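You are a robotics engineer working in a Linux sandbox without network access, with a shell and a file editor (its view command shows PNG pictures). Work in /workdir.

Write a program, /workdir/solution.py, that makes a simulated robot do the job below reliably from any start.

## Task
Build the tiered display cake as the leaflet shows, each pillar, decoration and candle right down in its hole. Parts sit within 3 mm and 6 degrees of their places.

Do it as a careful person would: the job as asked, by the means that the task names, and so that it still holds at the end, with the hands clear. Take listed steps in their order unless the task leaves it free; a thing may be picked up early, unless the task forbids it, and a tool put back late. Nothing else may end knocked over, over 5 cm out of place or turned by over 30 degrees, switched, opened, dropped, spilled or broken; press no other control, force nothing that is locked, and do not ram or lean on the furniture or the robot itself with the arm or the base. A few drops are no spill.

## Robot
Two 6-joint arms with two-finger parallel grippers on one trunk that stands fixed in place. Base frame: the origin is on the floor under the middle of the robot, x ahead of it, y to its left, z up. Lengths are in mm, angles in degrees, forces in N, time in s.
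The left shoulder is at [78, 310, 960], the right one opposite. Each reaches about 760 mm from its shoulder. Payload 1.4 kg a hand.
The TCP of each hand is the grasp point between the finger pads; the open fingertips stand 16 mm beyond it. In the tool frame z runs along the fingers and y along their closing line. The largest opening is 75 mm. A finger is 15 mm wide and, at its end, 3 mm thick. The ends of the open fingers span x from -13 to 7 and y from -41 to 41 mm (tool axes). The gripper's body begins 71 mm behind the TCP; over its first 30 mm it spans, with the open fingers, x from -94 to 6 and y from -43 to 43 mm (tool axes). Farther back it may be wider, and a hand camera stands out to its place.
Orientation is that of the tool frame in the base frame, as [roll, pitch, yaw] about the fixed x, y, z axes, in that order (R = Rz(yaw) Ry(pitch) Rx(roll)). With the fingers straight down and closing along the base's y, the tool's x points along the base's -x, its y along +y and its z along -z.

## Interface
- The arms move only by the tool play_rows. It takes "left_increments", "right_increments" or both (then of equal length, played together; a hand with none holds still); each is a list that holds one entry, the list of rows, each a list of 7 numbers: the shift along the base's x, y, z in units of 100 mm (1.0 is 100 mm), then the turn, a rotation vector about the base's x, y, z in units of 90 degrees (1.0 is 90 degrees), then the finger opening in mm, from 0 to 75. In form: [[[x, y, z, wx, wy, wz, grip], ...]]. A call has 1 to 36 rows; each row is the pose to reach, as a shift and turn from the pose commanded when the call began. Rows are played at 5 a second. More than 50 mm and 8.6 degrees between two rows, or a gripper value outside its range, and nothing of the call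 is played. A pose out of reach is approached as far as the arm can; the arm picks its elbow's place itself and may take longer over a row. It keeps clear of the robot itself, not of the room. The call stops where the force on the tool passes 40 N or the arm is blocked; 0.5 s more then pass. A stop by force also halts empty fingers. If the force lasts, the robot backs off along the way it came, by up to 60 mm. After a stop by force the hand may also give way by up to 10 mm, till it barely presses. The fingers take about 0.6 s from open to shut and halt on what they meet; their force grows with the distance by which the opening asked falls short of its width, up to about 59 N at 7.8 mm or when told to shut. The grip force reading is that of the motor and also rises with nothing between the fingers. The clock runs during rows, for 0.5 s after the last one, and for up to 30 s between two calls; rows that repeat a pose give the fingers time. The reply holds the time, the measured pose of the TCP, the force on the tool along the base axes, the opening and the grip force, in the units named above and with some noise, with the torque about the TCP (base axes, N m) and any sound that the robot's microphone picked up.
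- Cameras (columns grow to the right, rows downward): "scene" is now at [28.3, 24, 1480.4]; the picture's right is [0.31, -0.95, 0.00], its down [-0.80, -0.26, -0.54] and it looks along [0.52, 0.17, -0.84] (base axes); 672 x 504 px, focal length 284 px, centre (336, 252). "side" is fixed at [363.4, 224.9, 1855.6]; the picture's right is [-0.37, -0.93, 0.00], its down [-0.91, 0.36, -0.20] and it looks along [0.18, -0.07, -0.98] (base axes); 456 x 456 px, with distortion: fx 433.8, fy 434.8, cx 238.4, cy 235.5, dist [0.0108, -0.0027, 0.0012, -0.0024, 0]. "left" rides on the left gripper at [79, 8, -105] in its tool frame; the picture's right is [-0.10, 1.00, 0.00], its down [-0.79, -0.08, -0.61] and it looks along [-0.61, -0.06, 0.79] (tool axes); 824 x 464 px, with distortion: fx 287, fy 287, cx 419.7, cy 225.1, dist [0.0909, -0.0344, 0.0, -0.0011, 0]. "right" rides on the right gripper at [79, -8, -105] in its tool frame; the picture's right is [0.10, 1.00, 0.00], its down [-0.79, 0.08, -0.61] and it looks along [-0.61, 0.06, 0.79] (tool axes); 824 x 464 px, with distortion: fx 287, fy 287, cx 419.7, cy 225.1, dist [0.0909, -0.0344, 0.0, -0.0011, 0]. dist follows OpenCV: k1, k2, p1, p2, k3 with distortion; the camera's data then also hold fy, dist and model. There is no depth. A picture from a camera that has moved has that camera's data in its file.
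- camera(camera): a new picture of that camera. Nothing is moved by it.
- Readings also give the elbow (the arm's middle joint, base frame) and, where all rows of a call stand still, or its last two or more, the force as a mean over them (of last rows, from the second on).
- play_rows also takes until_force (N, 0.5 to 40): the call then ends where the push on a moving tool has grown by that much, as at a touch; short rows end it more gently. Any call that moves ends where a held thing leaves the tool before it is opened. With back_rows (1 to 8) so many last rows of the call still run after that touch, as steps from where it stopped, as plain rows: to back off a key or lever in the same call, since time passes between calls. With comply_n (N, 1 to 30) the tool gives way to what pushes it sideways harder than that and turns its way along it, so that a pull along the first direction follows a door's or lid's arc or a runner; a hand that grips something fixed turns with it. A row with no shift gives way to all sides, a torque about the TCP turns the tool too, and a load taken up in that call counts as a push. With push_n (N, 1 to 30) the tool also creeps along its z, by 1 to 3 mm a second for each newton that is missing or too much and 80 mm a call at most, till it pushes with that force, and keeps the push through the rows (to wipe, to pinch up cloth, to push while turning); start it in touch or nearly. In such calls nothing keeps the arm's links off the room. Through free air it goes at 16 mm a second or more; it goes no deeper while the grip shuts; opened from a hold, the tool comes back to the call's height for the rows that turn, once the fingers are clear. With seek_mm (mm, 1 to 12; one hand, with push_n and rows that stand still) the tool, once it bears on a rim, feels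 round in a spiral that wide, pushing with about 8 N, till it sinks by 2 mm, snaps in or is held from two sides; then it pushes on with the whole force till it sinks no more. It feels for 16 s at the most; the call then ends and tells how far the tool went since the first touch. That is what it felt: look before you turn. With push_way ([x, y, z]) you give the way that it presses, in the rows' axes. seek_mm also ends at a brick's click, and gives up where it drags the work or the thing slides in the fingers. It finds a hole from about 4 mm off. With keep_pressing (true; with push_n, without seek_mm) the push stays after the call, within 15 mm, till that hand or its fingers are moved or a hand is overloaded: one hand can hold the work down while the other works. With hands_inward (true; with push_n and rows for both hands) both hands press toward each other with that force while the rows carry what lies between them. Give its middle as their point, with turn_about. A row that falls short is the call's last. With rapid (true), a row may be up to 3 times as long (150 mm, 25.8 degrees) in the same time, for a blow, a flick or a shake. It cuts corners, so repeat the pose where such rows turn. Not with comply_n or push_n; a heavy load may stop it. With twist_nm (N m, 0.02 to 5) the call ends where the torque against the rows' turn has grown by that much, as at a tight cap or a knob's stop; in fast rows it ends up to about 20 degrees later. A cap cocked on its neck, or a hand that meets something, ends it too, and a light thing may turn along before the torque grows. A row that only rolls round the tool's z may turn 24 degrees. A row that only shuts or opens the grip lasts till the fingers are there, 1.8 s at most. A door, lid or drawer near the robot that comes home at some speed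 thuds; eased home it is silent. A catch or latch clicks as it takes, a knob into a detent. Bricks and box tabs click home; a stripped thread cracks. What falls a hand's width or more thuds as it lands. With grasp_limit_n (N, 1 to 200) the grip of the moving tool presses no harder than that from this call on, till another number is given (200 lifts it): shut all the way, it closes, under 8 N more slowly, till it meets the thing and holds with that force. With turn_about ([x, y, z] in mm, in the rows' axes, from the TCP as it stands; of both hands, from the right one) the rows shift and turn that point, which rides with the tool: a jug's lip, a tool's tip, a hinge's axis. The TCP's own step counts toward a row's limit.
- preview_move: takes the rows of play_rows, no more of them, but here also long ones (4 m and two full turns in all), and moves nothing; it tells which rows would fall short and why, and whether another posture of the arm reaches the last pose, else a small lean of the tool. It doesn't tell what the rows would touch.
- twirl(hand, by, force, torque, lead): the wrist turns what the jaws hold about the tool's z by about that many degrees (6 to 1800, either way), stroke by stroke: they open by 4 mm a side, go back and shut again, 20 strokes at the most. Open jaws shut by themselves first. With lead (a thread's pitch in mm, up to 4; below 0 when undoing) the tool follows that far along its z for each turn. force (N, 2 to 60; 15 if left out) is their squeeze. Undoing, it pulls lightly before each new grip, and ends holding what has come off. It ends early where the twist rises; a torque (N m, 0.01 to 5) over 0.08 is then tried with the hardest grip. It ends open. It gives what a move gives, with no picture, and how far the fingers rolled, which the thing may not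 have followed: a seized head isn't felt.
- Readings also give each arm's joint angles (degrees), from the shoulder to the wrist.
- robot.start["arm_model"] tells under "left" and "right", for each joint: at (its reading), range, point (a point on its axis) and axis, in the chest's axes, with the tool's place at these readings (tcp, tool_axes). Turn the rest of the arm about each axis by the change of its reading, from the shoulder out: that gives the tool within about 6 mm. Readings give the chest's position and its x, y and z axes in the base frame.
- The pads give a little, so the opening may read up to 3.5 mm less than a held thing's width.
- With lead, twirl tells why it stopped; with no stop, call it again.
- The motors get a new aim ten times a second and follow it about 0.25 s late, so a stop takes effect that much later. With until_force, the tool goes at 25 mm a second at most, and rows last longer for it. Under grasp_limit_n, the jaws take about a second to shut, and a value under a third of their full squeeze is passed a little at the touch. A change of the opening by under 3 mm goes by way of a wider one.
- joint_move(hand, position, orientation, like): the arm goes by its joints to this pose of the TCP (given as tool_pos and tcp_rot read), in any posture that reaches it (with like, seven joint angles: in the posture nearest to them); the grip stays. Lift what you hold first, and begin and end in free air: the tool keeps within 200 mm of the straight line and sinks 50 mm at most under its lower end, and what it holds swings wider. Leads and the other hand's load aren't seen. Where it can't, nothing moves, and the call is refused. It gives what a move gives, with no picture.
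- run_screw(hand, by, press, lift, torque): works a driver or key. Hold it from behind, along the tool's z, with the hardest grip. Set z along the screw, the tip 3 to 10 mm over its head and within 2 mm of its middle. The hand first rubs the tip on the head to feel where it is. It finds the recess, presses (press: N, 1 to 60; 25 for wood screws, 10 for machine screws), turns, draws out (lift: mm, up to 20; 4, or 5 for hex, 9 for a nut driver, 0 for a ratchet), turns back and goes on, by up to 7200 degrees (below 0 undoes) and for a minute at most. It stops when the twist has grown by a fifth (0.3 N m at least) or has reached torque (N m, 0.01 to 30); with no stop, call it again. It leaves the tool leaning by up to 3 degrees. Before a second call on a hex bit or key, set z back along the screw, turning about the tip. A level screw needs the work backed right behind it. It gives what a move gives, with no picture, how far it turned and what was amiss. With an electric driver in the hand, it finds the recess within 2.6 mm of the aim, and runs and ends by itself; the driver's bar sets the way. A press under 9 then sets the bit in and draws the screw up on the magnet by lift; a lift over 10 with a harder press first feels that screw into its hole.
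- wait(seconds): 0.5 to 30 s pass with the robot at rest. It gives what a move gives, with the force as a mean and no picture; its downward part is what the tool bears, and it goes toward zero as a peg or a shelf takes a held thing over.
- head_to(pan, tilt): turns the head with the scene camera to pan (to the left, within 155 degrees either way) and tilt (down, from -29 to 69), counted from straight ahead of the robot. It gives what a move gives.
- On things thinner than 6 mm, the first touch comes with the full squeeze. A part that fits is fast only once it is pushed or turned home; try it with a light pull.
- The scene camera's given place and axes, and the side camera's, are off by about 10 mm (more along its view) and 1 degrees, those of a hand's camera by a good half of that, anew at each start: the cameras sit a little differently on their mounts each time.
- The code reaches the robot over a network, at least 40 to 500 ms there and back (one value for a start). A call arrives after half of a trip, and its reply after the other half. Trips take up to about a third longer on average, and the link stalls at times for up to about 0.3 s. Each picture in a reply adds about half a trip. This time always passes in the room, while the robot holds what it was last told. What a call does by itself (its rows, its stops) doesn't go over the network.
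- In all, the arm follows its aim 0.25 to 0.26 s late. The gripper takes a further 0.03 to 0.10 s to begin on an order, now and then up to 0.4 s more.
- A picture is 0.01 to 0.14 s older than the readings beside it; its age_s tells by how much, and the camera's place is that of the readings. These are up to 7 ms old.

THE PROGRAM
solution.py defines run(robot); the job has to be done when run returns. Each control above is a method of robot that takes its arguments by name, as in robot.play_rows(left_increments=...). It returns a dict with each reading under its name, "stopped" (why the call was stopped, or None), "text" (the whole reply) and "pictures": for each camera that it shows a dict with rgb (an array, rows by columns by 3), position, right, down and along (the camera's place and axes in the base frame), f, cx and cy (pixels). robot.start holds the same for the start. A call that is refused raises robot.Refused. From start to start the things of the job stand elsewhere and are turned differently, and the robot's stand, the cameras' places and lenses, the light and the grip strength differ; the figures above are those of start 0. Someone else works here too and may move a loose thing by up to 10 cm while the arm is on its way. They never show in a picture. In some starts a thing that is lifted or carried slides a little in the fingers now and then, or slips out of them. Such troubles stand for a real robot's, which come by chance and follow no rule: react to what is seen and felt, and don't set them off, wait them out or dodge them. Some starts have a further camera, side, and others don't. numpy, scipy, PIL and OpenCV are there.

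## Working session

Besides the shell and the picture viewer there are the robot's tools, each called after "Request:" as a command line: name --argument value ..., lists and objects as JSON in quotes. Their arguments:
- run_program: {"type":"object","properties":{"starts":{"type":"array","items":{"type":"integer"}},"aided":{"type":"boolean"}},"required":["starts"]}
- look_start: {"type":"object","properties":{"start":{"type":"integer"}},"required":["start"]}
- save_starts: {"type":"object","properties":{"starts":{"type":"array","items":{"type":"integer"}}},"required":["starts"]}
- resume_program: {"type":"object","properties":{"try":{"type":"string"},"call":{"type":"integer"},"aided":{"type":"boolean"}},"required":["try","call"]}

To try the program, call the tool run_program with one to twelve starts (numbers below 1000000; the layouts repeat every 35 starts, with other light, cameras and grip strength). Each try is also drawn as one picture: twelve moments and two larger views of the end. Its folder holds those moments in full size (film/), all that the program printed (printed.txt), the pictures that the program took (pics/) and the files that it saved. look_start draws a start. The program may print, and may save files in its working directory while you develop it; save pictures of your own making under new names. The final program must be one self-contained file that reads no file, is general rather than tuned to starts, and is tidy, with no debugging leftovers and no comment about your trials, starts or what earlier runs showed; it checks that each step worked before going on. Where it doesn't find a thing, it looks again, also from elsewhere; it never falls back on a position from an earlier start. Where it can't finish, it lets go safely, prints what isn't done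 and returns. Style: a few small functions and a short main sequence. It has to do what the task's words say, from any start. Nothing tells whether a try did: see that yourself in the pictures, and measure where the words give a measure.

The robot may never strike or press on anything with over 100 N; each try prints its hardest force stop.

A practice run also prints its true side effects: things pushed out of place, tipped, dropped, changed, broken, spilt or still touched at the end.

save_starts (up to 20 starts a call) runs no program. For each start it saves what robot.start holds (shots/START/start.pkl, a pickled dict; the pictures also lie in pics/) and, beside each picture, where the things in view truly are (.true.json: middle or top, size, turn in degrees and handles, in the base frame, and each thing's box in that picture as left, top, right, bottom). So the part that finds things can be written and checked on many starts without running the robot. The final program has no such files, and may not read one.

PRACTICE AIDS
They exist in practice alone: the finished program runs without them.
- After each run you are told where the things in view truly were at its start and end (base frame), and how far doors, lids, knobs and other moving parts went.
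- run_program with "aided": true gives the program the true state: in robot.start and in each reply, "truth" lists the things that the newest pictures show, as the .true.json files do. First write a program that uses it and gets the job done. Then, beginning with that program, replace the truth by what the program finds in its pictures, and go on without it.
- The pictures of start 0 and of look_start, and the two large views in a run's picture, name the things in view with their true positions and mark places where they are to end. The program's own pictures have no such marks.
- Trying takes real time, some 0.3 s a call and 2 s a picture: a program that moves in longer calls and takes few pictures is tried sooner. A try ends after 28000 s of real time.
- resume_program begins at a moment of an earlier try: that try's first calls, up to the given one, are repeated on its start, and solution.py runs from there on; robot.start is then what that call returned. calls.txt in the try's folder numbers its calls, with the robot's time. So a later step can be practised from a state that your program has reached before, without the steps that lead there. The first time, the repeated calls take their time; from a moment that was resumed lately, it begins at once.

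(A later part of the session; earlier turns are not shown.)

```bash
cd /workdir; mkdir -p w; cat > w/t.py <<'E'
import json,glob,pickle,collections
for s in range(35):
    d=json.load(open(f'shots/{s}/pics/000_side.true.json'))
    c=collections.defaultdict(list)
    for t in d['things']: c[t['name']].append(t)
    st=pickle.load(open(f'shots/{s}/start.pkl','rb'))
    print(s, st['left_tool_pos'],st['right_tool_pos'],st['chest position'],st['head pan, tilt'],list(st['pictures']))
    for n,l in c.items():
        print('    ',n,l[0]['size'],l[0]['foot_top_z'],l[0]['yaw'],[tuple(int(v) for v in t['centre'][:2]) for t in l])
E
python3 w/t.py
```

```text
0 [274.7, 444.1, 1017.7] [285.5, -172.2, 1021.3] [0.2, -0.0, 960.0] [17.9, 57.1] ['scene', 'right', 'left', 'side']
     large cake tier [236.0, 236.0, 82.0] [740.0, 822.0] -94.0 [(548, 180)]
     cake pillar [23.0, 23.0, 92.0] [750.0, 842.0] -92.0 [(504, 609), (503, 559), (501, 509), (500, 459)]
     sugar rose [32.0, 32.0, 47.0] [758.0, 805.0] -92.0 [(448, 611), (447, 561), (445, 511), (444, 461)]
     candle holder [17.0, 17.0, 30.0] [750.0, 780.0] -91.0 [(478, -231), (479, -181), (480, -131), (481, -81)]
     cake candle [8.0, 8.0, 68.0] [746.0, 814.0] -91.0 [(534, -232), (535, -182), (536, -132)]
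1 [278.7, 440.5, 985.9] [285.2, -173.0, 989.0] [0.2, -0.0, 960.1] [10.1, 54.7] ['scene', 'right', 'left', 'side']
     large cake tier [236.0, 236.0, 82.0] [740.0, 822.0] -95.0 [(583, 167)]
     cake pillar [23.0, 23.0, 92.0] [750.0, 842.0] -88.0 [(486, 543), (488, 493), (490, 443), (491, 393)]
     sugar rose [32.0, 32.0, 47.0] [758.0, 805.0] -88.0 [(430, 541), (432, 491), (434, 441), (435, 391)]
     candle holder [17.0, 17.0, 30.0] [750.0, 780.0] -91.0 [(464, -245), (465, -195), (466, -145), (467, -95)]
     cake candle [8.0, 8.0, 68.0] [746.0, 814.0] -91.0 [(520, -246), (521, -196), (522, -146)]
2 [281.1, 433.1, 1006.4] [299.6, -144.4, 988.4] [-0.1, -0.1, 959.9] [15.0, 45.5] ['scene', 'right', 'left', 'side']
     large cake tier [236.0, 236.0, 82.0] [740.0, 822.0] -94.0 [(562, 173)]
     cake pillar [23.0, 23.0, 92.0] [750.0, 842.0] -96.0 [(455, 580), (450, 530), (445, 480), (439, 431)]
     sugar rose [32.0, 32.0, 47.0] [758.0, 805.0] -96.0 [(400, 586), (394, 536), (389, 486), (384, 437)]
     candle holder [17.0, 17.0, 30.0] [750.0, 780.0] -86.0 [(446, -271), (442, -221), (439, -171), (435, -121)]
     cake candle [8.0, 8.0, 68.0] [746.0, 814.0] -86.0 [(502, -266), (498, -217), (495, -167)]
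3 [259.2, 462.9, 986.5] [312.3, -122.2, 988.6] [-0.1, -0.1, 960.2] [24.2, 57.8] ['scene', 'right', 'left', 'side']
     large cake tier [236.0, 236.0, 82.0] [740.0, 822.0] -88.0 [(562, 197)]
     cake pillar [23.0, 23.0, 92.0] [750.0, 842.0] -72.0 [(447, 606), (462, 558), (477, 511), (493, 463)]
     sugar rose [32.0, 32.0, 47.0] [758.0, 805.0] -72.0 [(394, 589), (409, 541), (424, 494), (439, 446)]
     candle holder [17.0, 17.0, 30.0] [750.0, 780.0] -88.0 [(461, -176), (459, -126), (457, -76), (455, -26)]
     cake candle [8.0, 8.0, 68.0] [746.0, 814.0] -88.0 [(517, -174), (515, -124), (513, -74)]
4 [276.8, 439.6, 987.7] [334.8, -208.5, 988.7] [-0.1, -0.0, 960.0] [14.2, 55.2] ['scene', 'right', 'left', 'side']
     large cake tier [236.0, 236.0, 82.0] [740.0, 822.0] -89.0 [(540, 197)]
     cake pillar [23.0, 23.0, 92.0] [750.0, 842.0] -89.0 [(449, 560), (450, 510), (450, 460), (451, 410)]
     sugar rose [32.0, 32.0, 47.0] [758.0, 805.0] -89.0 [(393, 559), (394, 509), (394, 459), (395, 409)]
     candle holder [17.0, 17.0, 30.0] [750.0, 780.0] -91.0 [(462, -255), (463, -205), (463, -155), (464, -105)]
     cake candle [8.0, 8.0, 68.0] [746.0, 814.0] -91.0 [(518, -256), (519, -206), (519, -156)]
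5 [281.1, 443.5, 985.7] [299.5, -147.3, 988.4] [-0.0, 0.1, 959.9] [13.8, 55.9] ['scene', 'right', 'left', 'side']
     large cake tier [236.0, 236.0, 82.0] [740.0, 822.0] -90.0 [(600, 196)]
     cake pillar [23.0, 23.0, 92.0] [750.0, 842.0] -86.0 [(486, 607), (490, 557), (493, 507), (497, 457)]
     sugar rose [32.0, 32.0, 47.0] [758.0, 805.0] -86.0 [(430, 603), (434, 553), (437, 503), (441, 453)]
     candle holder [17.0, 17.0, 30.0] [750.0, 780.0] -103.0 [(417, -243), (429, -194), (440, -145), (452, -97)]
     cake candle [8.0, 8.0, 68.0] [746.0, 814.0] -103.0 [(472, -256), (483, -207), (495, -158)]
6 [276.3, 442.1, 985.6] [291.2, -163.6, 988.3] [0.0, 0.0, 960.1] [17.5, 51.1] ['scene', 'right', 'left', 'side']
     large cake tier [236.0, 236.0, 82.0] [740.0, 822.0] -88.0 [(607, 187)]
     cake pillar [23.0, 23.0, 92.0] [750.0, 842.0] -90.0 [(452, 592), (453, 542), (453, 492), (453, 442)]
     sugar rose [32.0, 32.0, 47.0] [758.0, 805.0] -90.0 [(396, 591), (397, 541), (397, 491), (397, 441)]
     candle holder [17.0, 17.0, 30.0] [750.0, 780.0] -97.0 [(441, -240), (447, -190), (453, -140), (459, -91)]
     cake candle [8.0, 8.0, 68.0] [746.0, 814.0] -97.0 [(497, -246), (503, -197), (509, -147)]
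7 [274.2, 447.2, 1012.1] [297.1, -150.4, 988.3] [-0.0, -0.1, 960.2] [21.7, 51.5] ['scene', 'right', 'left', 'side']
     large cake tier [236.0, 236.0, 82.0] [740.0, 822.0] -90.0 [(565, 170)]
     cake pillar [23.0, 23.0, 92.0] [750.0, 842.0] -73.0 [(456, 571), (470, 523), (484, 475), (499, 428)]
     sugar rose [32.0, 32.0, 47.0] [758.0, 805.0] -73.0 [(402, 555), (416, 507), (431, 460), (445, 412)]
     candle holder [17.0, 17.0, 30.0] [750.0, 780.0] -99.0 [(423, -213), (431, -164), (439, -114), (447, -65)]
     cake candle [8.0, 8.0, 68.0] [746.0, 814.0] -99.0 [(479, -222), (487, -172), (494, -123)]
8 [250.8, 480.0, 986.3] [249.6, -108.9, 1017.9] [0.0, 0.0, 960.1] [16.3, 54.7] ['scene', 'right', 'left', 'side']
     large cake tier [236.0, 236.0, 82.0] [740.0, 822.0] -87.0 [(526, 242)]
     cake pillar [23.0, 23.0, 92.0] [750.0, 842.0] -105.0 [(510, 608), (497, 560), (484, 511), (471, 463)]
     sugar rose [32.0, 32.0, 47.0] [758.0, 805.0] -105.0 [(456, 622), (443, 574), (430, 526), (417, 478)]
     candle holder [17.0, 17.0, 30.0] [750.0, 780.0] -81.0 [(461, -146), (453, -97), (445, -47), (437, 2)]
     cake candle [8.0, 8.0, 68.0] [746.0, 814.0] -81.0 [(516, -137), (508, -88), (500, -39)]
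9 [277.6, 442.5, 987.1] [288.3, -166.5, 988.5] [0.0, -0.1, 960.2] [15.3, 53.2] ['scene', 'right', 'left', 'side']
     large cake tier [236.0, 236.0, 82.0] [740.0, 822.0] -95.0 [(572, 154)]
     cake pillar [23.0, 23.0, 92.0] [750.0, 842.0] -95.0 [(488, 549), (484, 499), (479, 449), (475, 399)]
     sugar rose [32.0, 32.0, 47.0] [758.0, 805.0] -95.0 [(432, 554), (428, 504), (423, 454), (419, 404)]
     candle holder [17.0, 17.0, 30.0] [750.0, 780.0] -92.0 [(426, -228), (427, -178), (429, -128), (430, -78)]
     cake candle [8.0, 8.0, 68.0] [746.0, 814.0] -92.0 [(482, -230), (483, -180), (485, -130)]
10 [286.6, 431.3, 1016.3] [325.6, -222.4, 988.5] [-0.0, 0.1, 959.9] [9.4, 53.6] ['scene', 'right', 'left', 'side']
     large cake tier [236.0, 236.0, 82.0] [740.0, 822.0] -92.0 [(558, 154)]
     cake pillar [23.0, 23.0, 92.0] [750.0, 842.0] -91.0 [(508, 533), (507, 483), (506, 433), (505, 383)]
     sugar rose [32.0, 32.0, 47.0] [758.0, 805.0] -91.0 [(452, 535), (451, 485), (450, 435), (449, 385)]
     candle holder [17.0, 17.0, 30.0] [750.0, 780.0] -93.0 [(454, -268), (456, -218), (459, -168), (461, -118)]
     cake candle [8.0, 8.0, 68.0] [746.0, 814.0] -93.0 [(510, -271), (512, -221), (515, -171)]
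11 [264.9, 457.2, 987.0] [312.6, -119.1, 988.8] [0.1, -0.1, 960.1] [13.2, 54.9] ['scene', 'right', 'left', 'side']
     large cake tier [236.0, 236.0, 82.0] [740.0, 822.0] -100.0 [(539, 229)]
     cake pillar [23.0, 23.0, 92.0] [750.0, 842.0] -88.0 [(455, 646), (457, 596), (459, 546), (461, 496)]
     sugar rose [32.0, 32.0, 47.0] [758.0, 805.0] -88.0 [(399, 644), (401, 594), (403, 544), (405, 494)]
     candle holder [17.0, 17.0, 30.0] [750.0, 780.0] -94.0 [(457, -199), (461, -149), (464, -99), (468, -50)]
     cake candle [8.0, 8.0, 68.0] [746.0, 814.0] -94.0 [(513, -203), (517, -153), (520, -103)]
12 [283.1, 437.0, 1021.9] [322.4, -227.6, 988.6] [0.1, 0.0, 959.9] [14.0, 58.5] ['scene', 'right', 'left', 'side']
     large cake tier [236.0, 236.0, 82.0] [740.0, 822.0] -90.0 [(597, 146)]
     cake pillar [23.0, 23.0, 92.0] [750.0, 842.0] -90.0 [(500, 546), (500, 496), (500, 446), (500, 396)]
     sugar rose [32.0, 32.0, 47.0] [758.0, 805.0] -90.0 [(444, 546), (444, 496), (444, 446), (444, 396)]
     candle holder [17.0, 17.0, 30.0] [750.0, 780.0] -96.0 [(406, -243), (412, -193), (417, -143), (423, -94)]
     cake candle [8.0, 8.0, 68.0] [746.0, 814.0] -96.0 [(462, -249), (467, -199), (473, -150)]
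13 [282.7, 433.7, 986.7] [323.0, -225.9, 988.7] [0.1, 0.1, 959.9] [10.0, 48.0] ['scene', 'right', 'left', 'side']
     large cake tier [236.0, 236.0, 82.0] [740.0, 822.0] -100.0 [(545, 181)]
     cake pillar [23.0, 23.0, 92.0] [750.0, 842.0] -90.0 [(498, 610), (498, 560), (498, 510), (498, 460)]
     sugar rose [32.0, 32.0, 47.0] [758.0, 805.0] -90.0 [(442, 610), (442, 560), (442, 510), (442, 460)]
     candle holder [17.0, 17.0, 30.0] [750.0, 780.0] -92.0 [(468, -273), (469, -223), (470, -173), (472, -123)]
     cake candle [8.0, 8.0, 68.0] [746.0, 814.0] -92.0 [(524, -275), (525, -225), (526, -175)]
14 [281.1, 437.2, 985.9] [288.5, -168.6, 988.0] [-0.1, -0.1, 960.0] [15.1, 57.7] ['scene', 'right', 'left', 'side']
     large cake tier [236.0, 236.0, 82.0] [740.0, 822.0] -89.0 [(584, 152)]
     cake pillar [23.0, 23.0, 92.0] [750.0, 842.0] -101.0 [(507, 532), (497, 483), (488, 434), (478, 385)]
     sugar rose [32.0, 32.0, 47.0] [758.0, 805.0] -101.0 [(452, 543), (442, 494), (433, 445), (423, 396)]
     candle holder [17.0, 17.0, 30.0] [750.0, 780.0] -92.0 [(458, -251), (460, -201), (462, -151), (463, -101)]
     cake candle [8.0, 8.0, 68.0] [746.0, 814.0] -92.0 [(514, -253), (516, -203), (518, -153)]
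15 [262.8, 457.5, 1011.1] [260.9, -465.1, 985.9] [-0.1, 0.2, 959.9] [20.4, 51.7] ['scene', 'right', 'left', 'side']
     large cake tier [236.0, 236.0, 82.0] [740.0, 822.0] -85.0 [(593, 192)]
     cake pillar [23.0, 23.0, 92.0] [750.0, 842.0] -94.0 [(478, 579), (475, 529), (471, 479), (468, 429)]
     sugar rose [32.0, 32.0, 47.0] [758.0, 805.0] -94.0 [(423, 582), (419, 533), (416, 483), (412, 433)]
     candle holder [17.0, 17.0, 30.0] [750.0, 780.0] -78.0 [(469, -193), (458, -144), (448, -95), (437, -47)]
     cake candle [8.0, 8.0, 68.0] [746.0, 814.0] -78.0 [(523, -181), (513, -133), (502, -84)]
16 [279.9, 441.8, 987.0] [323.6, -225.3, 988.3] [-0.2, 0.0, 960.2] [14.0, 47.3] ['scene', 'right', 'left', 'side']
     large cake tier [236.0, 236.0, 82.0] [740.0, 822.0] -99.0 [(651, 177)]
     cake pillar [23.0, 23.0, 92.0] [750.0, 842.0] -89.0 [(547, 577), (548, 527), (550, 477), (551, 427)]
     sugar rose [32.0, 32.0, 47.0] [758.0, 805.0] -89.0 [(491, 576), (492, 526), (494, 476), (495, 426)]
     candle holder [17.0, 17.0, 30.0] [750.0, 780.0] -75.0 [(502, -266), (489, -218), (476, -169), (463, -121)]
     cake candle [8.0, 8.0, 68.0] [746.0, 814.0] -75.0 [(556, -252), (543, -203), (530, -155)]
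17 [269.8, 449.7, 1019.2] [254.5, -471.7, 1023.7] [0.1, -0.2, 960.1] [8.4, 59.3] ['scene', 'right', 'left', 'side']
     large cake tier [236.0, 236.0, 82.0] [740.0, 822.0] -90.0 [(553, 177)]
     cake pillar [23.0, 23.0, 92.0] [750.0, 842.0] -77.0 [(435, 594), (447, 545), (458, 497), (470, 448)]
     sugar rose [32.0, 32.0, 47.0] [758.0, 805.0] -77.0 [(381, 581), (392, 533), (404, 484), (415, 435)]
     candle holder [17.0, 17.0, 30.0] [750.0, 780.0] -93.0 [(457, -206), (459, -156), (462, -106), (465, -56)]
     cake candle [8.0, 8.0, 68.0] [746.0, 814.0] -93.0 [(512, -209), (515, -159), (518, -109)]
18 [285.5, 431.9, 987.1] [239.5, -489.9, 987.4] [0.1, -0.3, 960.1] [6.8, 61.0] ['scene', 'right', 'left', 'side']
     large cake tier [236.0, 236.0, 82.0] [740.0, 822.0] -91.0 [(592, 156)]
     cake pillar [23.0, 23.0, 92.0] [750.0, 842.0] -88.0 [(480, 553), (482, 503), (483, 453), (485, 403)]
     sugar rose [32.0, 32.0, 47.0] [758.0, 805.0] -88.0 [(424, 551), (426, 501), (427, 451), (429, 401)]
     candle holder [17.0, 17.0, 30.0] [750.0, 780.0] -93.0 [(464, -267), (466, -218), (469, -168), (471, -118)]
     cake candle [8.0, 8.0, 68.0] [746.0, 814.0] -93.0 [(520, -270), (522, -220), (525, -170)]
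19 [277.1, 442.8, 985.3] [247.7, -482.0, 986.5] [-0.1, 0.2, 959.9] [9.2, 66.6] ['scene', 'right', 'left', 'side']
     large cake tier [236.0, 236.0, 82.0] [740.0, 822.0] -84.0 [(604, 155)]
     cake pillar [23.0, 23.0, 92.0] [750.0, 842.0] -92.0 [(457, 575), (455, 525), (453, 475), (451, 426)]
     sugar rose [32.0, 32.0, 47.0] [758.0, 805.0] -92.0 [(401, 578), (399, 528), (397, 478), (395, 428)]
     candle holder [17.0, 17.0, 30.0] [750.0, 780.0] -99.0 [(443, -225), (451, -176), (458, -126), (466, -77)]
     cake candle [8.0, 8.0, 68.0] [746.0, 814.0] -99.0 [(498, -234), (506, -184), (514, -135)]
20 [274.4, 451.3, 988.1] [303.6, -149.9, 992.7] [-0.2, 0.1, 960.0] [20.3, 61.1] ['scene', 'right', 'left', 'side']
     large cake tier [236.0, 236.0, 82.0] [740.0, 822.0] -88.0 [(598, 195)]
     cake pillar [23.0, 23.0, 92.0] [750.0, 842.0] -87.0 [(482, 573), (485, 523), (487, 473), (489, 423)]
     sugar rose [32.0, 32.0, 47.0] [758.0, 805.0] -87.0 [(427, 571), (429, 521), (431, 471), (434, 421)]
     candle holder [17.0, 17.0, 30.0] [750.0, 780.0] -100.0 [(431, -212), (439, -162), (448, -113), (456, -64)]
     cake candle [8.0, 8.0, 68.0] [746.0, 814.0] -100.0 [(486, -221), (495, -172), (503, -123)]
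21 [292.8, 411.8, 987.9] [335.3, -255.7, 988.6] [0.1, 0.1, 960.1] [9.3, 55.9] ['scene', 'right', 'left', 'side']
     large cake tier [236.0, 236.0, 82.0] [740.0, 822.0] -86.0 [(546, 129)]
     cake pillar [23.0, 23.0, 92.0] [750.0, 842.0] -75.0 [(435, 537), (448, 488), (460, 440), (473, 391)]
     sugar rose [32.0, 32.0, 47.0] [758.0, 805.0] -75.0 [(381, 523), (394, 474), (406, 426), (419, 377)]
     candle holder [17.0, 17.0, 30.0] [750.0, 780.0] -95.0 [(404, -307), (408, -257), (413, -207), (417, -157)]
     cake candle [8.0, 8.0, 68.0] [746.0, 814.0] -95.0 [(459, -312), (464, -262), (468, -212)]
22 [276.4, 441.7, 985.9] [287.4, -171.1, 988.9] [0.1, 0.1, 960.0] [16.0, 56.2] ['scene', 'right', 'left', 'side']
     large cake tier [236.0, 236.0, 82.0] [740.0, 822.0] -77.0 [(576, 179)]
     cake pillar [23.0, 23.0, 92.0] [750.0, 842.0] -101.0 [(480, 569), (471, 520), (461, 471), (452, 422)]
     sugar rose [32.0, 32.0, 47.0] [758.0, 805.0] -101.0 [(425, 580), (416, 531), (406, 482), (397, 433)]
     candle holder [17.0, 17.0, 30.0] [750.0, 780.0] -95.0 [(433, -238), (437, -188), (441, -138), (445, -89)]
     cake candle [8.0, 8.0, 68.0] [746.0, 814.0] -95.0 [(489, -243), (493, -193), (497, -143)]
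23 [276.8, 447.7, 986.4] [291.2, -162.9, 988.2] [-0.0, 0.0, 960.1] [23.9, 49.6] ['scene', 'right', 'left', 'side']
     large cake tier [236.0, 236.0, 82.0] [740.0, 822.0] -89.0 [(612, 191)]
     cake pillar [23.0, 23.0, 92.0] [750.0, 842.0] -100.0 [(537, 578), (528, 529), (519, 480), (510, 431)]
     sugar rose [32.0, 32.0, 47.0] [758.0, 805.0] -100.0 [(482, 588), (473, 539), (464, 490), (455, 441)]
     candle holder [17.0, 17.0, 30.0] [750.0, 780.0] -95.0 [(426, -235), (430, -185), (434, -135), (438, -85)]
     cake candle [8.0, 8.0, 68.0] [746.0, 814.0] -95.0 [(482, -239), (486, -189), (490, -140)]
24 [277.1, 440.2, 1011.2] [335.7, -207.0, 988.3] [0.3, -0.1, 960.0] [13.0, 47.0] ['scene', 'right', 'left', 'side']
     large cake tier [236.0, 236.0, 82.0] [740.0, 822.0] -91.0 [(602, 188)]
     cake pillar [23.0, 23.0, 92.0] [750.0, 842.0] -91.0 [(479, 575), (478, 526), (477, 476), (476, 426)]
     sugar rose [32.0, 32.0, 47.0] [758.0, 805.0] -91.0 [(423, 576), (422, 526), (421, 476), (420, 426)]
     candle holder [17.0, 17.0, 30.0] [750.0, 780.0] -94.0 [(443, -251), (447, -201), (450, -151), (453, -101)]
     cake candle [8.0, 8.0, 68.0] [746.0, 814.0] -94.0 [(499, -254), (502, -204), (506, -154)]
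25 [272.6, 451.7, 986.8] [299.9, -151.4, 1028.9] [0.0, -0.1, 960.0] [24.9, 52.1] ['scene', 'right', 'left', 'side']
     large cake tier [236.0, 236.0, 82.0] [740.0, 822.0] -97.0 [(564, 171)]
     cake pillar [23.0, 23.0, 92.0] [750.0, 842.0] -93.0 [(485, 603), (483, 553), (481, 503), (479, 453)]
     sugar rose [32.0, 32.0, 47.0] [758.0, 805.0] -93.0 [(429, 606), (427, 556), (425, 506), (423, 456)]
     candle holder [17.0, 17.0, 30.0] [750.0, 780.0] -90.0 [(472, -214), (472, -164), (472, -114), (472, -64)]
     cake candle [8.0, 8.0, 68.0] [746.0, 814.0] -90.0 [(528, -214), (528, -164), (528, -114)]
26 [271.6, 448.0, 986.2] [245.5, -471.0, 1031.0] [0.1, 0.1, 959.9] [13.6, 54.8] ['scene', 'right', 'left', 'side']
     large cake tier [236.0, 236.0, 82.0] [740.0, 822.0] -89.0 [(613, 175)]
     cake pillar [23.0, 23.0, 92.0] [750.0, 842.0] -79.0 [(455, 608), (465, 559), (475, 510), (485, 461)]
     sugar rose [32.0, 32.0, 47.0] [758.0, 805.0] -79.0 [(401, 597), (410, 548), (420, 499), (430, 450)]
     candle holder [17.0, 17.0, 30.0] [750.0, 780.0] -103.0 [(415, -204), (426, -155), (437, -107), (448, -58)]
     cake candle [8.0, 8.0, 68.0] [746.0, 814.0] -103.0 [(470, -217), (481, -168), (492, -119)]
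27 [278.5, 439.1, 986.3] [288.0, -169.8, 988.6] [-0.1, -0.2, 959.9] [4.3, 50.1] ['scene', 'right', 'left', 'side']
     large cake tier [236.0, 236.0, 82.0] [740.0, 822.0] -88.0 [(592, 186)]
     cake pillar [23.0, 23.0, 92.0] [750.0, 842.0] -76.0 [(458, 562), (470, 513), (483, 465), (495, 417)]
     sugar rose [32.0, 32.0, 47.0] [758.0, 805.0] -76.0 [(404, 548), (416, 499), (429, 451), (441, 403)]
     candle holder [17.0, 17.0, 30.0] [750.0, 780.0] -96.0 [(436, -250), (442, -201), (447, -151), (452, -101)]
     cake candle [8.0, 8.0, 68.0] [746.0, 814.0] -96.0 [(492, -256), (497, -206), (503, -157)]
28 [281.8, 434.9, 986.8] [349.9, -237.6, 988.3] [0.2, 0.2, 960.1] [15.9, 56.5] ['scene', 'right', 'left', 'side']
     large cake tier [236.0, 236.0, 82.0] [740.0, 822.0] -94.0 [(562, 153)]
     cake pillar [23.0, 23.0, 92.0] [750.0, 842.0] -90.0 [(508, 577), (508, 527), (508, 477), (508, 427)]
     sugar rose [32.0, 32.0, 47.0] [758.0, 805.0] -90.0 [(452, 577), (452, 527), (452, 477), (452, 427)]
     candle holder [17.0, 17.0, 30.0] [750.0, 780.0] -95.0 [(408, -246), (413, -196), (417, -146), (421, -96)]
     cake candle [8.0, 8.0, 68.0] [746.0, 814.0] -95.0 [(464, -250), (468, -200), (473, -151)]
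29 [278.5, 439.1, 984.9] [295.0, -158.8, 988.4] [-0.0, -0.0, 960.0] [11.6, 57.0] ['scene', 'right', 'left', 'side']
     large cake tier [236.0, 236.0, 82.0] [740.0, 822.0] -88.0 [(571, 169)]
     cake pillar [23.0, 23.0, 92.0] [750.0, 842.0] -93.0 [(467, 549), (465, 499), (462, 449), (460, 400)]
     sugar rose [32.0, 32.0, 47.0] [758.0, 805.0] -93.0 [(411, 552), (409, 502), (406, 452), (404, 402)]
     candle holder [17.0, 17.0, 30.0] [750.0, 780.0] -111.0 [(392, -221), (409, -174), (427, -127), (444, -80)]
     cake candle [8.0, 8.0, 68.0] [746.0, 814.0] -111.0 [(444, -240), (462, -193), (479, -147)]
30 [273.5, 451.5, 987.2] [288.9, -167.7, 1030.9] [-0.1, -0.0, 960.0] [13.6, 54.4] ['scene', 'right', 'left', 'side']
     large cake tier [236.0, 236.0, 82.0] [740.0, 822.0] -94.0 [(603, 160)]
     cake pillar [23.0, 23.0, 92.0] [750.0, 842.0] -83.0 [(480, 582), (486, 532), (492, 483), (498, 433)]
     sugar rose [32.0, 32.0, 47.0] [758.0, 805.0] -83.0 [(424, 575), (430, 526), (436, 476), (442, 426)]
     candle holder [17.0, 17.0, 30.0] [750.0, 780.0] -87.0 [(456, -216), (453, -166), (451, -116), (448, -66)]
     cake candle [8.0, 8.0, 68.0] [746.0, 814.0] -87.0 [(512, -213), (509, -163), (507, -113)]
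31 [282.5, 432.9, 985.4] [238.2, -490.4, 987.1] [-0.0, 0.1, 959.9] [10.0, 59.2] ['scene', 'right', 'left', 'side']
     large cake tier [236.0, 236.0, 82.0] [740.0, 822.0] -93.0 [(593, 166)]
     cake pillar [23.0, 23.0, 92.0] [750.0, 842.0] -88.0 [(480, 552), (482, 502), (484, 452), (485, 402)]
     sugar rose [32.0, 32.0, 47.0] [758.0, 805.0] -88.0 [(424, 550), (426, 500), (428, 450), (429, 400)]
     candle holder [17.0, 17.0, 30.0] [750.0, 780.0] -89.0 [(467, -274), (466, -224), (466, -174), (465, -124)]
     cake candle [8.0, 8.0, 68.0] [746.0, 814.0] -89.0 [(523, -273), (522, -223), (522, -173)]
32 [274.9, 445.1, 986.4] [293.5, -166.3, 1031.2] [-0.1, -0.1, 959.9] [10.8, 51.0] ['scene', 'right', 'left', 'side']
     large cake tier [236.0, 236.0, 82.0] [740.0, 822.0] -83.0 [(607, 170)]
     cake pillar [23.0, 23.0, 92.0] [750.0, 842.0] -92.0 [(554, 600), (552, 550), (550, 500), (548, 450)]
     sugar rose [32.0, 32.0, 47.0] [758.0, 805.0] -92.0 [(498, 602), (496, 552), (494, 502), (492, 452)]
     candle holder [17.0, 17.0, 30.0] [750.0, 780.0] -77.0 [(476, -238), (465, -189), (454, -140), (443, -91)]
     cake candle [8.0, 8.0, 68.0] [746.0, 814.0] -77.0 [(531, -225), (520, -176), (509, -128)]
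33 [280.8, 435.4, 1012.5] [242.3, -487.2, 1014.7] [-0.0, 0.0, 959.9] [9.1, 45.5] ['scene', 'right', 'left', 'side']
     large cake tier [236.0, 236.0, 82.0] [740.0, 822.0] -86.0 [(574, 156)]
     cake pillar [23.0, 23.0, 92.0] [750.0, 842.0] -91.0 [(558, 549), (558, 499), (557, 449), (556, 399)]
     sugar rose [32.0, 32.0, 47.0] [758.0, 805.0] -91.0 [(502, 550), (502, 500), (501, 450), (500, 400)]
     candle holder [17.0, 17.0, 30.0] [750.0, 780.0] -89.0 [(475, -259), (474, -209), (473, -159), (472, -109)]
     cake candle [8.0, 8.0, 68.0] [746.0, 814.0] -89.0 [(531, -258), (530, -208), (529, -158)]
34 [273.7, 447.4, 986.2] [307.9, -125.9, 988.4] [-0.1, 0.0, 960.1] [18.2, 57.3] ['scene', 'right', 'left', 'side']
     large cake tier [236.0, 236.0, 82.0] [740.0, 822.0] -97.0 [(604, 164)]
     cake pillar [23.0, 23.0, 92.0] [750.0, 842.0] -85.0 [(439, 564), (444, 515), (448, 465), (453, 415)]
     sugar rose [32.0, 32.0, 47.0] [758.0, 805.0] -85.0 [(384, 559), (388, 509), (393, 460), (397, 410)]
     candle holder [17.0, 17.0, 30.0] [750.0, 780.0] -95.0 [(410, -211), (414, -161), (418, -112), (423, -62)]
     cake candle [8.0, 8.0, 68.0] [746.0, 814.0] -95.0 [(465, -216), (470, -166), (474, -117)]
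```

```bash
cd /workdir; cat > w/m.py <<'E'
import pickle,cv2,numpy as np
for k in range(3):
    ims=[]
    for s in range(12*k,min(35,12*k+12)):
        st=pickle.load(open(f'shots/{s}/start.pkl','rb'))
        im=st['pictures']['side']['rgb'].copy()
        im=cv2.resize(im,(456,456))
        cv2.putText(im,str(s),(5,25),0,0.9,(255,255,0),2)
        ims.append(im)
    while len(ims)<12: ims.append(ims[0]*0)
    M=np.vstack([np.hstack(ims[i:i+4]) for i in (0,4,8)])
    cv2.imwrite(f'w/side{k}.png',M[...,::-1])
E
python3 w/m.py
```

```text
(no output)
```

View /workdir/w/side0.png

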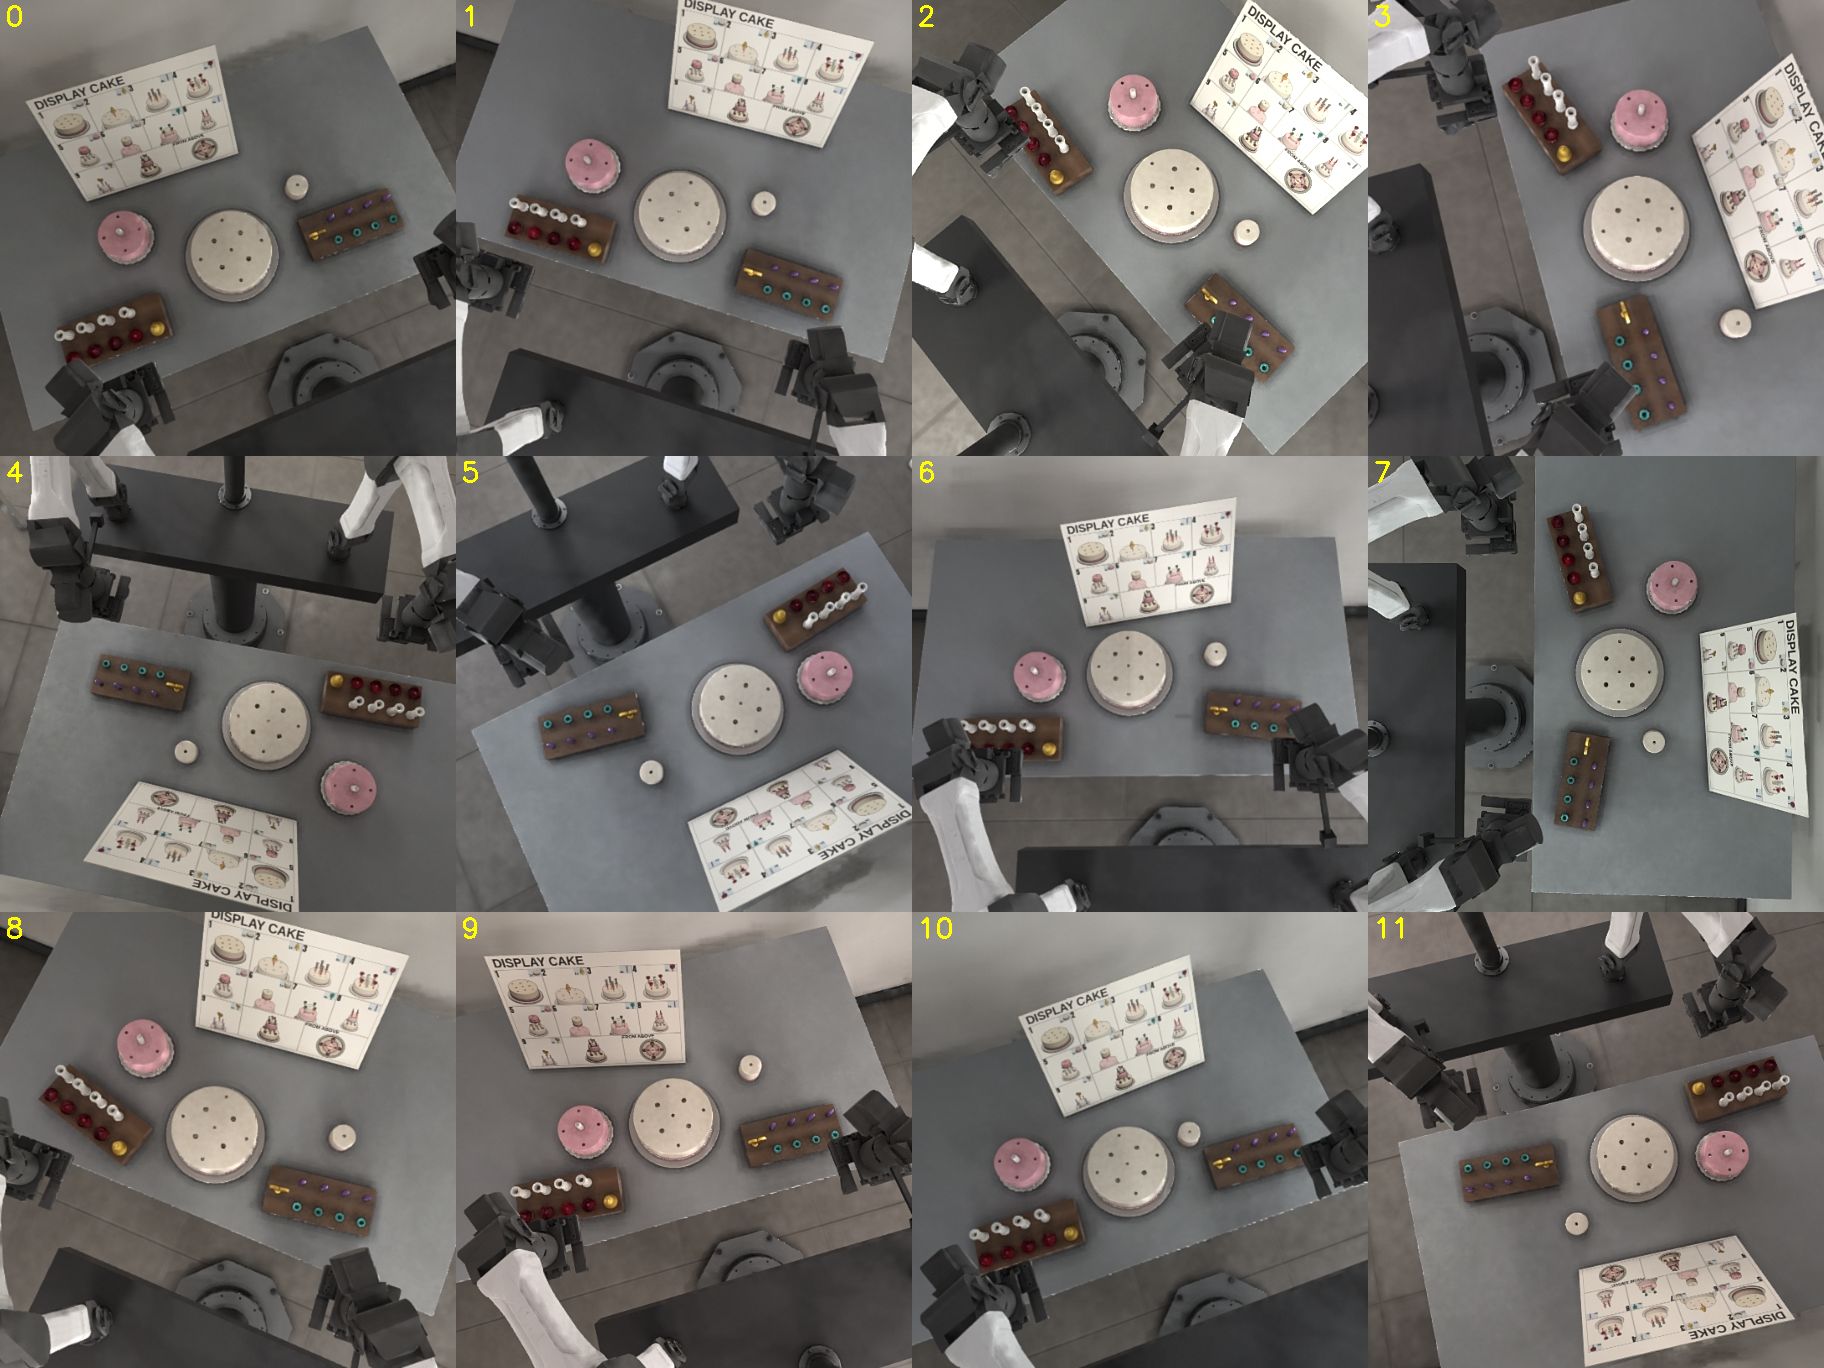

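View /workdir/w/side1.png

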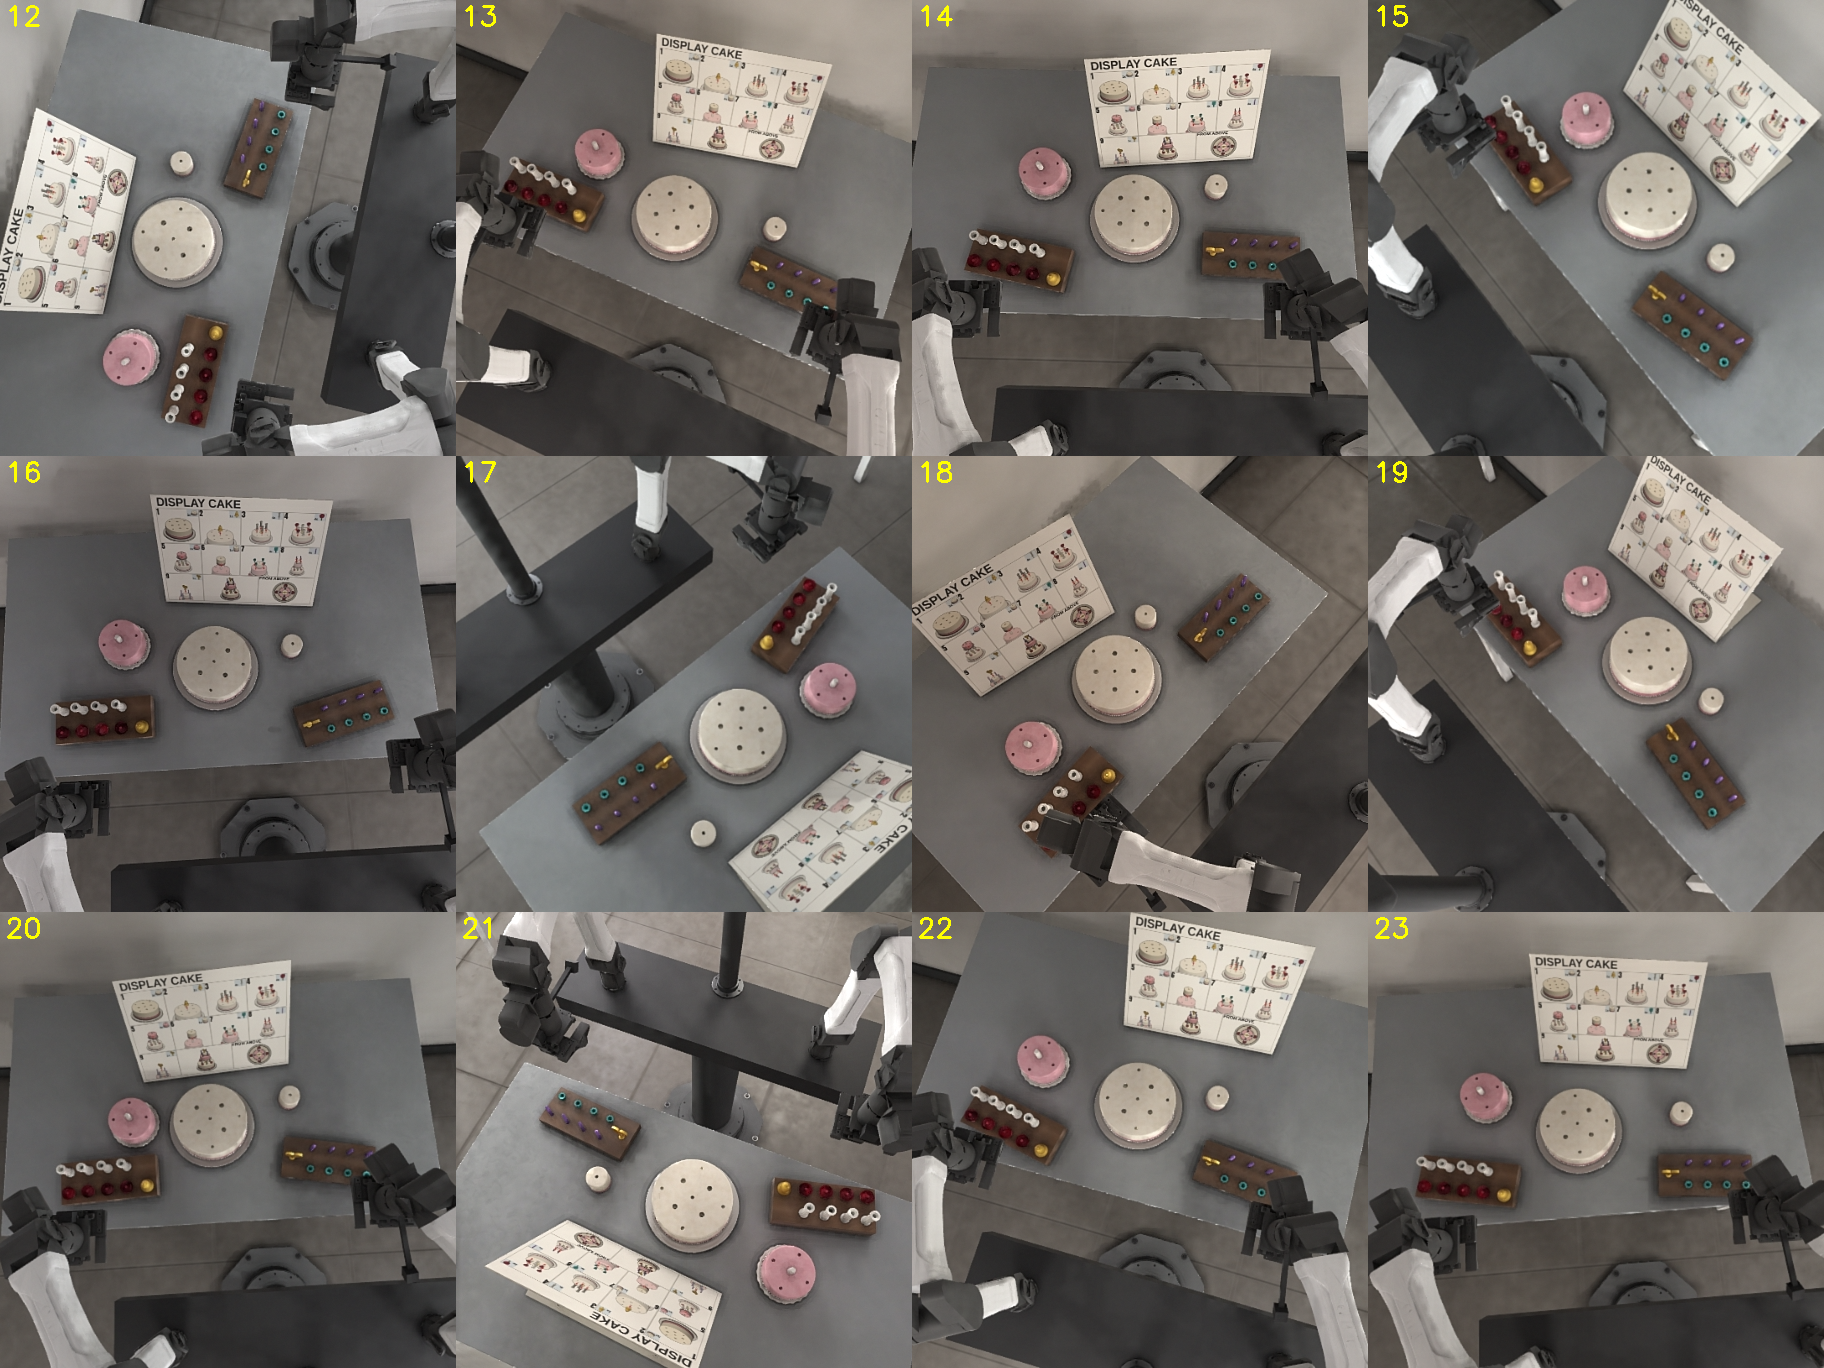

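```bash
cd /workdir; cat > w/base.py <<'E'
import numpy as np, cv2, pickle, time
from scipy.spatial.transform import Rotation as Rot

def rot_of(rpy): return Rot.from_euler('xyz', rpy, degrees=True)
DOWN = rot_of([180,0,180])
def pose(yaw=0, pitch=0):
    return Rot.from_euler('z', yaw, degrees=True)*Rot.from_euler('y', -pitch, degrees=True)*DOWN

class Arm:
    def __init__(s, robot, side):
        s.robot=robot; s.side=side; s.last=robot.start
        s.cp=s.pos.copy(); s.cr=s.rot; s.grip=75
    @property
    def pos(s): return np.array(s.last[s.side+'_tool_pos'])
    @property
    def rot(s): return rot_of(s.last[s.side+'_tcp_rot'])
    def go(s, p, r=None, grip=None, step=35, hold=2, **kw):
        r = s.cr if r is None else r
        if grip is not None: s.grip=grip
        d=np.array(p,float)-s.cp; w=(r*s.cr.inv()).as_rotvec(degrees=True)
        n=int(max(1,np.ceil(np.linalg.norm(d)/step),np.ceil(np.linalg.norm(w)/7)))
        rows=[[*(d*k/n/100),*(w*k/n/90),s.grip] for k in list(range(1,n+1))+[n]*hold]
        t=time.time()
        s.last=s.robot.play_rows(**{s.side+'_increments':[[[float(v) for v in x] for x in rows]]},**kw)
        s.cp=np.array(p,float); s.cr=r
        print(s.side,'cmd',s.cp.round(1),'got',s.pos,(s.rot*r.inv()).as_rotvec(degrees=True).round(1),s.last['stopped'],s.last[s.side+'_contact_force'],list(s.last.get('pictures',{})),round(time.time()-t,2))
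        return s.last
E
cat w/base.py > solution.py; cat >> solution.py <<'E'
def run(robot):
    L=Arm(robot,'left'); R=Arm(robot,'right')
    print([m for m in dir(robot) if not m.startswith('_')])
    r=L.go([450,300,1050],pose(0,30)); print(r['text']); print(r.keys())
    r=robot.camera(camera='left'); print(r['text']); print(r.keys())
    for y in (350,250,150):
        L.go([640,y,1010],pose(0,65))
        robot.camera(camera='left')
    for y in (150,250,350):
        L.go([640,y,930],pose(0,60))
        robot.camera(camera='left')
    L.go([450,300,1050],pose(0,30))
    robot.head_to(pan=17,tilt=35)
    robot.camera(camera='scene')
E
```

```text
(no output)
```

Request:
run_program --starts '[0]' --aided true

```text
start 0: the program ran to its end; ended at 23 s after 17 calls; force stops 0; side effects: none; picture: runs/003_start0/film.png
truly, at the start (base frame, mm): large cake tier middle [548.0, 180.0, 781.0], turned -94.0 degrees; cake pillar middle [504.0, 609.0, 796.0], turned -92.0 degrees; sugar rose middle [448.0, 611.0, 781.0], turned -92.0 degrees; candle holder middle [478.0, -231.0, 765.0], turned -91.0 degrees; cake candle middle [534.0, -232.0, 780.0], turned -91.0 degrees; cake pillar middle [503.0, 559.0, 796.0], turned -92.0 degrees; sugar rose middle [447.0, 561.0, 781.0], turned -92.0 degrees; candle holder middle [479.0, -181.0, 765.0], turned -91.0 degrees; cake candle middle [535.0, -182.0, 780.0], turned -91.0 degrees; cake pillar middle [501.0, 509.0, 796.0], turned -92.0 degrees; sugar rose middle [445.0, 511.0, 781.0], turned -92.0 degrees; candle holder middle [480.0, -131.0, 765.0], turned -91.0 degrees; cake candle middle [536.0, -132.0, 780.0], turned -91.0 degrees; cake pillar middle [500.0, 459.0, 796.0], turned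 -92.0 degrees; sugar rose middle [444.0, 461.0, 781.0], turned -92.0 degrees; candle holder middle [481.0, -81.0, 765.0], turned -91.0 degrees
truly, at the end (base frame, mm): large cake tier middle [548.0, 180.0, 781.0], turned -94.0 degrees; cake pillar middle [504.0, 609.0, 796.0], turned -92.0 degrees; sugar rose middle [448.0, 611.0, 781.0], turned -92.0 degrees; candle holder middle [478.0, -231.0, 765.0], turned -91.0 degrees; cake candle middle [534.0, -232.0, 780.0], turned -91.0 degrees; cake pillar middle [503.0, 559.0, 796.0], turned -92.0 degrees; sugar rose middle [447.0, 561.0, 781.0], turned -92.0 degrees; candle holder middle [479.0, -181.0, 765.0], turned -91.0 degrees; cake candle middle [535.0, -182.0, 780.0], turned -91.0 degrees; cake pillar middle [501.0, 509.0, 796.0], turned -92.0 degrees; sugar rose middle [445.0, 511.0, 781.0], turned -92.0 degrees; candle holder middle [480.0, -131.0, 765.0], turned -91.0 degrees; cake candle middle [536.0, -132.0, 780.0], turned -91.0 degrees; cake pillar middle [500.0, 459.0, 796.0], turned -92.0 degrees; sugar rose middle [444.0, 461.0, 781.0], turned -92.0 degrees; candle holder middle [481.0, -81.0, 765.0], turned -91.0 degrees
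['Refused', 'start']
left cmd [ 450.  300. 1050.] got [ 445.4  301.7 1051.8] [-0.3  0.6 -0.2] None [-4.3, 1.0, -3.1] [] 1.39
time_s: 2.6
left_tool_pos: [445.4, 301.7, 1051.8]
left_tcp_rot: [-179.7, 29.4, 179.9]
left_contact_force: [-4.3, 1.0, -3.1]
left_mean force: [-5.86, 0.52, -3.96]
left_wrist_torque: [-0.01, 0.04, -0.08]
left_finger_gap: 74.9
left_finger_force: 0.0
left_joint angles: [-0.5, 9.0, 0.0, 80.5, 61.1, 89.4, -0.5]
left_elbow: [123.9, 299.4, 1223.4]
right_tool_pos: [285.6, -172.4, 1021.3]
right_tcp_rot: [179.5, -0.2, -179.9]
right_contact_force: [0.2, 0.2, -0.1]
right_mean force: [0.38, 0.18, 0.02]
right_wrist_torque: [0.02, 0.01, 0.0]
right_finger_gap: 75.2
right_finger_force: 0.1
right_joint angles: [25.1, 6.3, 0.0, 88.6, 85.1, 89.5, 25.0]
right_elbow: [105.2, -279.6, 1219.9]
left joints allow a turn about the tool's z of: [120.0, -120.0]
chest position: [0.2, -0.0, 960.0]
chest axes: [[1.0, 0.0, 0.0], [0.0, 1.0, 0.0], [0.0, 0.0, 1.0]]
head pan, tilt: [17.9, 57.1]
dict_keys(['stopped', 'text', 'time_s', 'left_tool_pos', 'left_tcp_rot', 'left_contact_force', 'left_mean force', 'left_wrist_torque', 'left_finger_gap', 'left_finger_force', 'left_joint angles', 'left_elbow', 'right_tool_pos', 'right_tcp_rot', 'right_contact_force', 'right_mean force', 'right_wrist_torque', 'right_finger_gap', 'right_finger_force', 'right_joint angles', 'right_elbow', "left joints allow a turn about the tool's z of", 'chest position', 'chest axes', 'head pan, tilt', 'truth', 'pictures'])
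taken
dict_keys(['stopped', 'text', 'taken', 'truth', 'pictures'])
left cmd [ 640.  350. 1010.] got [ 638.3  348.  1010.9] [0.2 0.5 0.1] None [-6.2, -1.5, -0.7] [] 1.15
left cmd [ 640.  250. 1010.] got [ 640.3  250.5 1013.1] [ 0.2 -0.3 -0.7] None [-3.5, 0.6, 0.4] [] 1.11
left cmd [ 640.  150. 1010.] got [ 639.1  153.1 1013.5] [ 0.  -0.7 -0.6] None [-5.9, 1.6, -1.2] [] 1.54
left cmd [640. 150. 930.] got [640.7 151.1 940.2] [ 0.2 -0.8 -0.2] None [0.0, -0.5, 2.1] [] 1.07
left cmd [640. 250. 930.] got [641.5 251.3 923.9] [-0.   0.6  0.4] None [5.1, -0.9, 0.3] [] 0.72
left cmd [640. 350. 930.] got [638.3 348.7 921.8] [-0.2  0.9  0.4] None [-1.4, -0.1, -1.4] [] 1.28
left cmd [ 450.  300. 1050.] got [ 454.8  300.  1044.8] [-0.3  0.6 -0.4] None [1.0, -0.1, -1.2] [] 1.79
```

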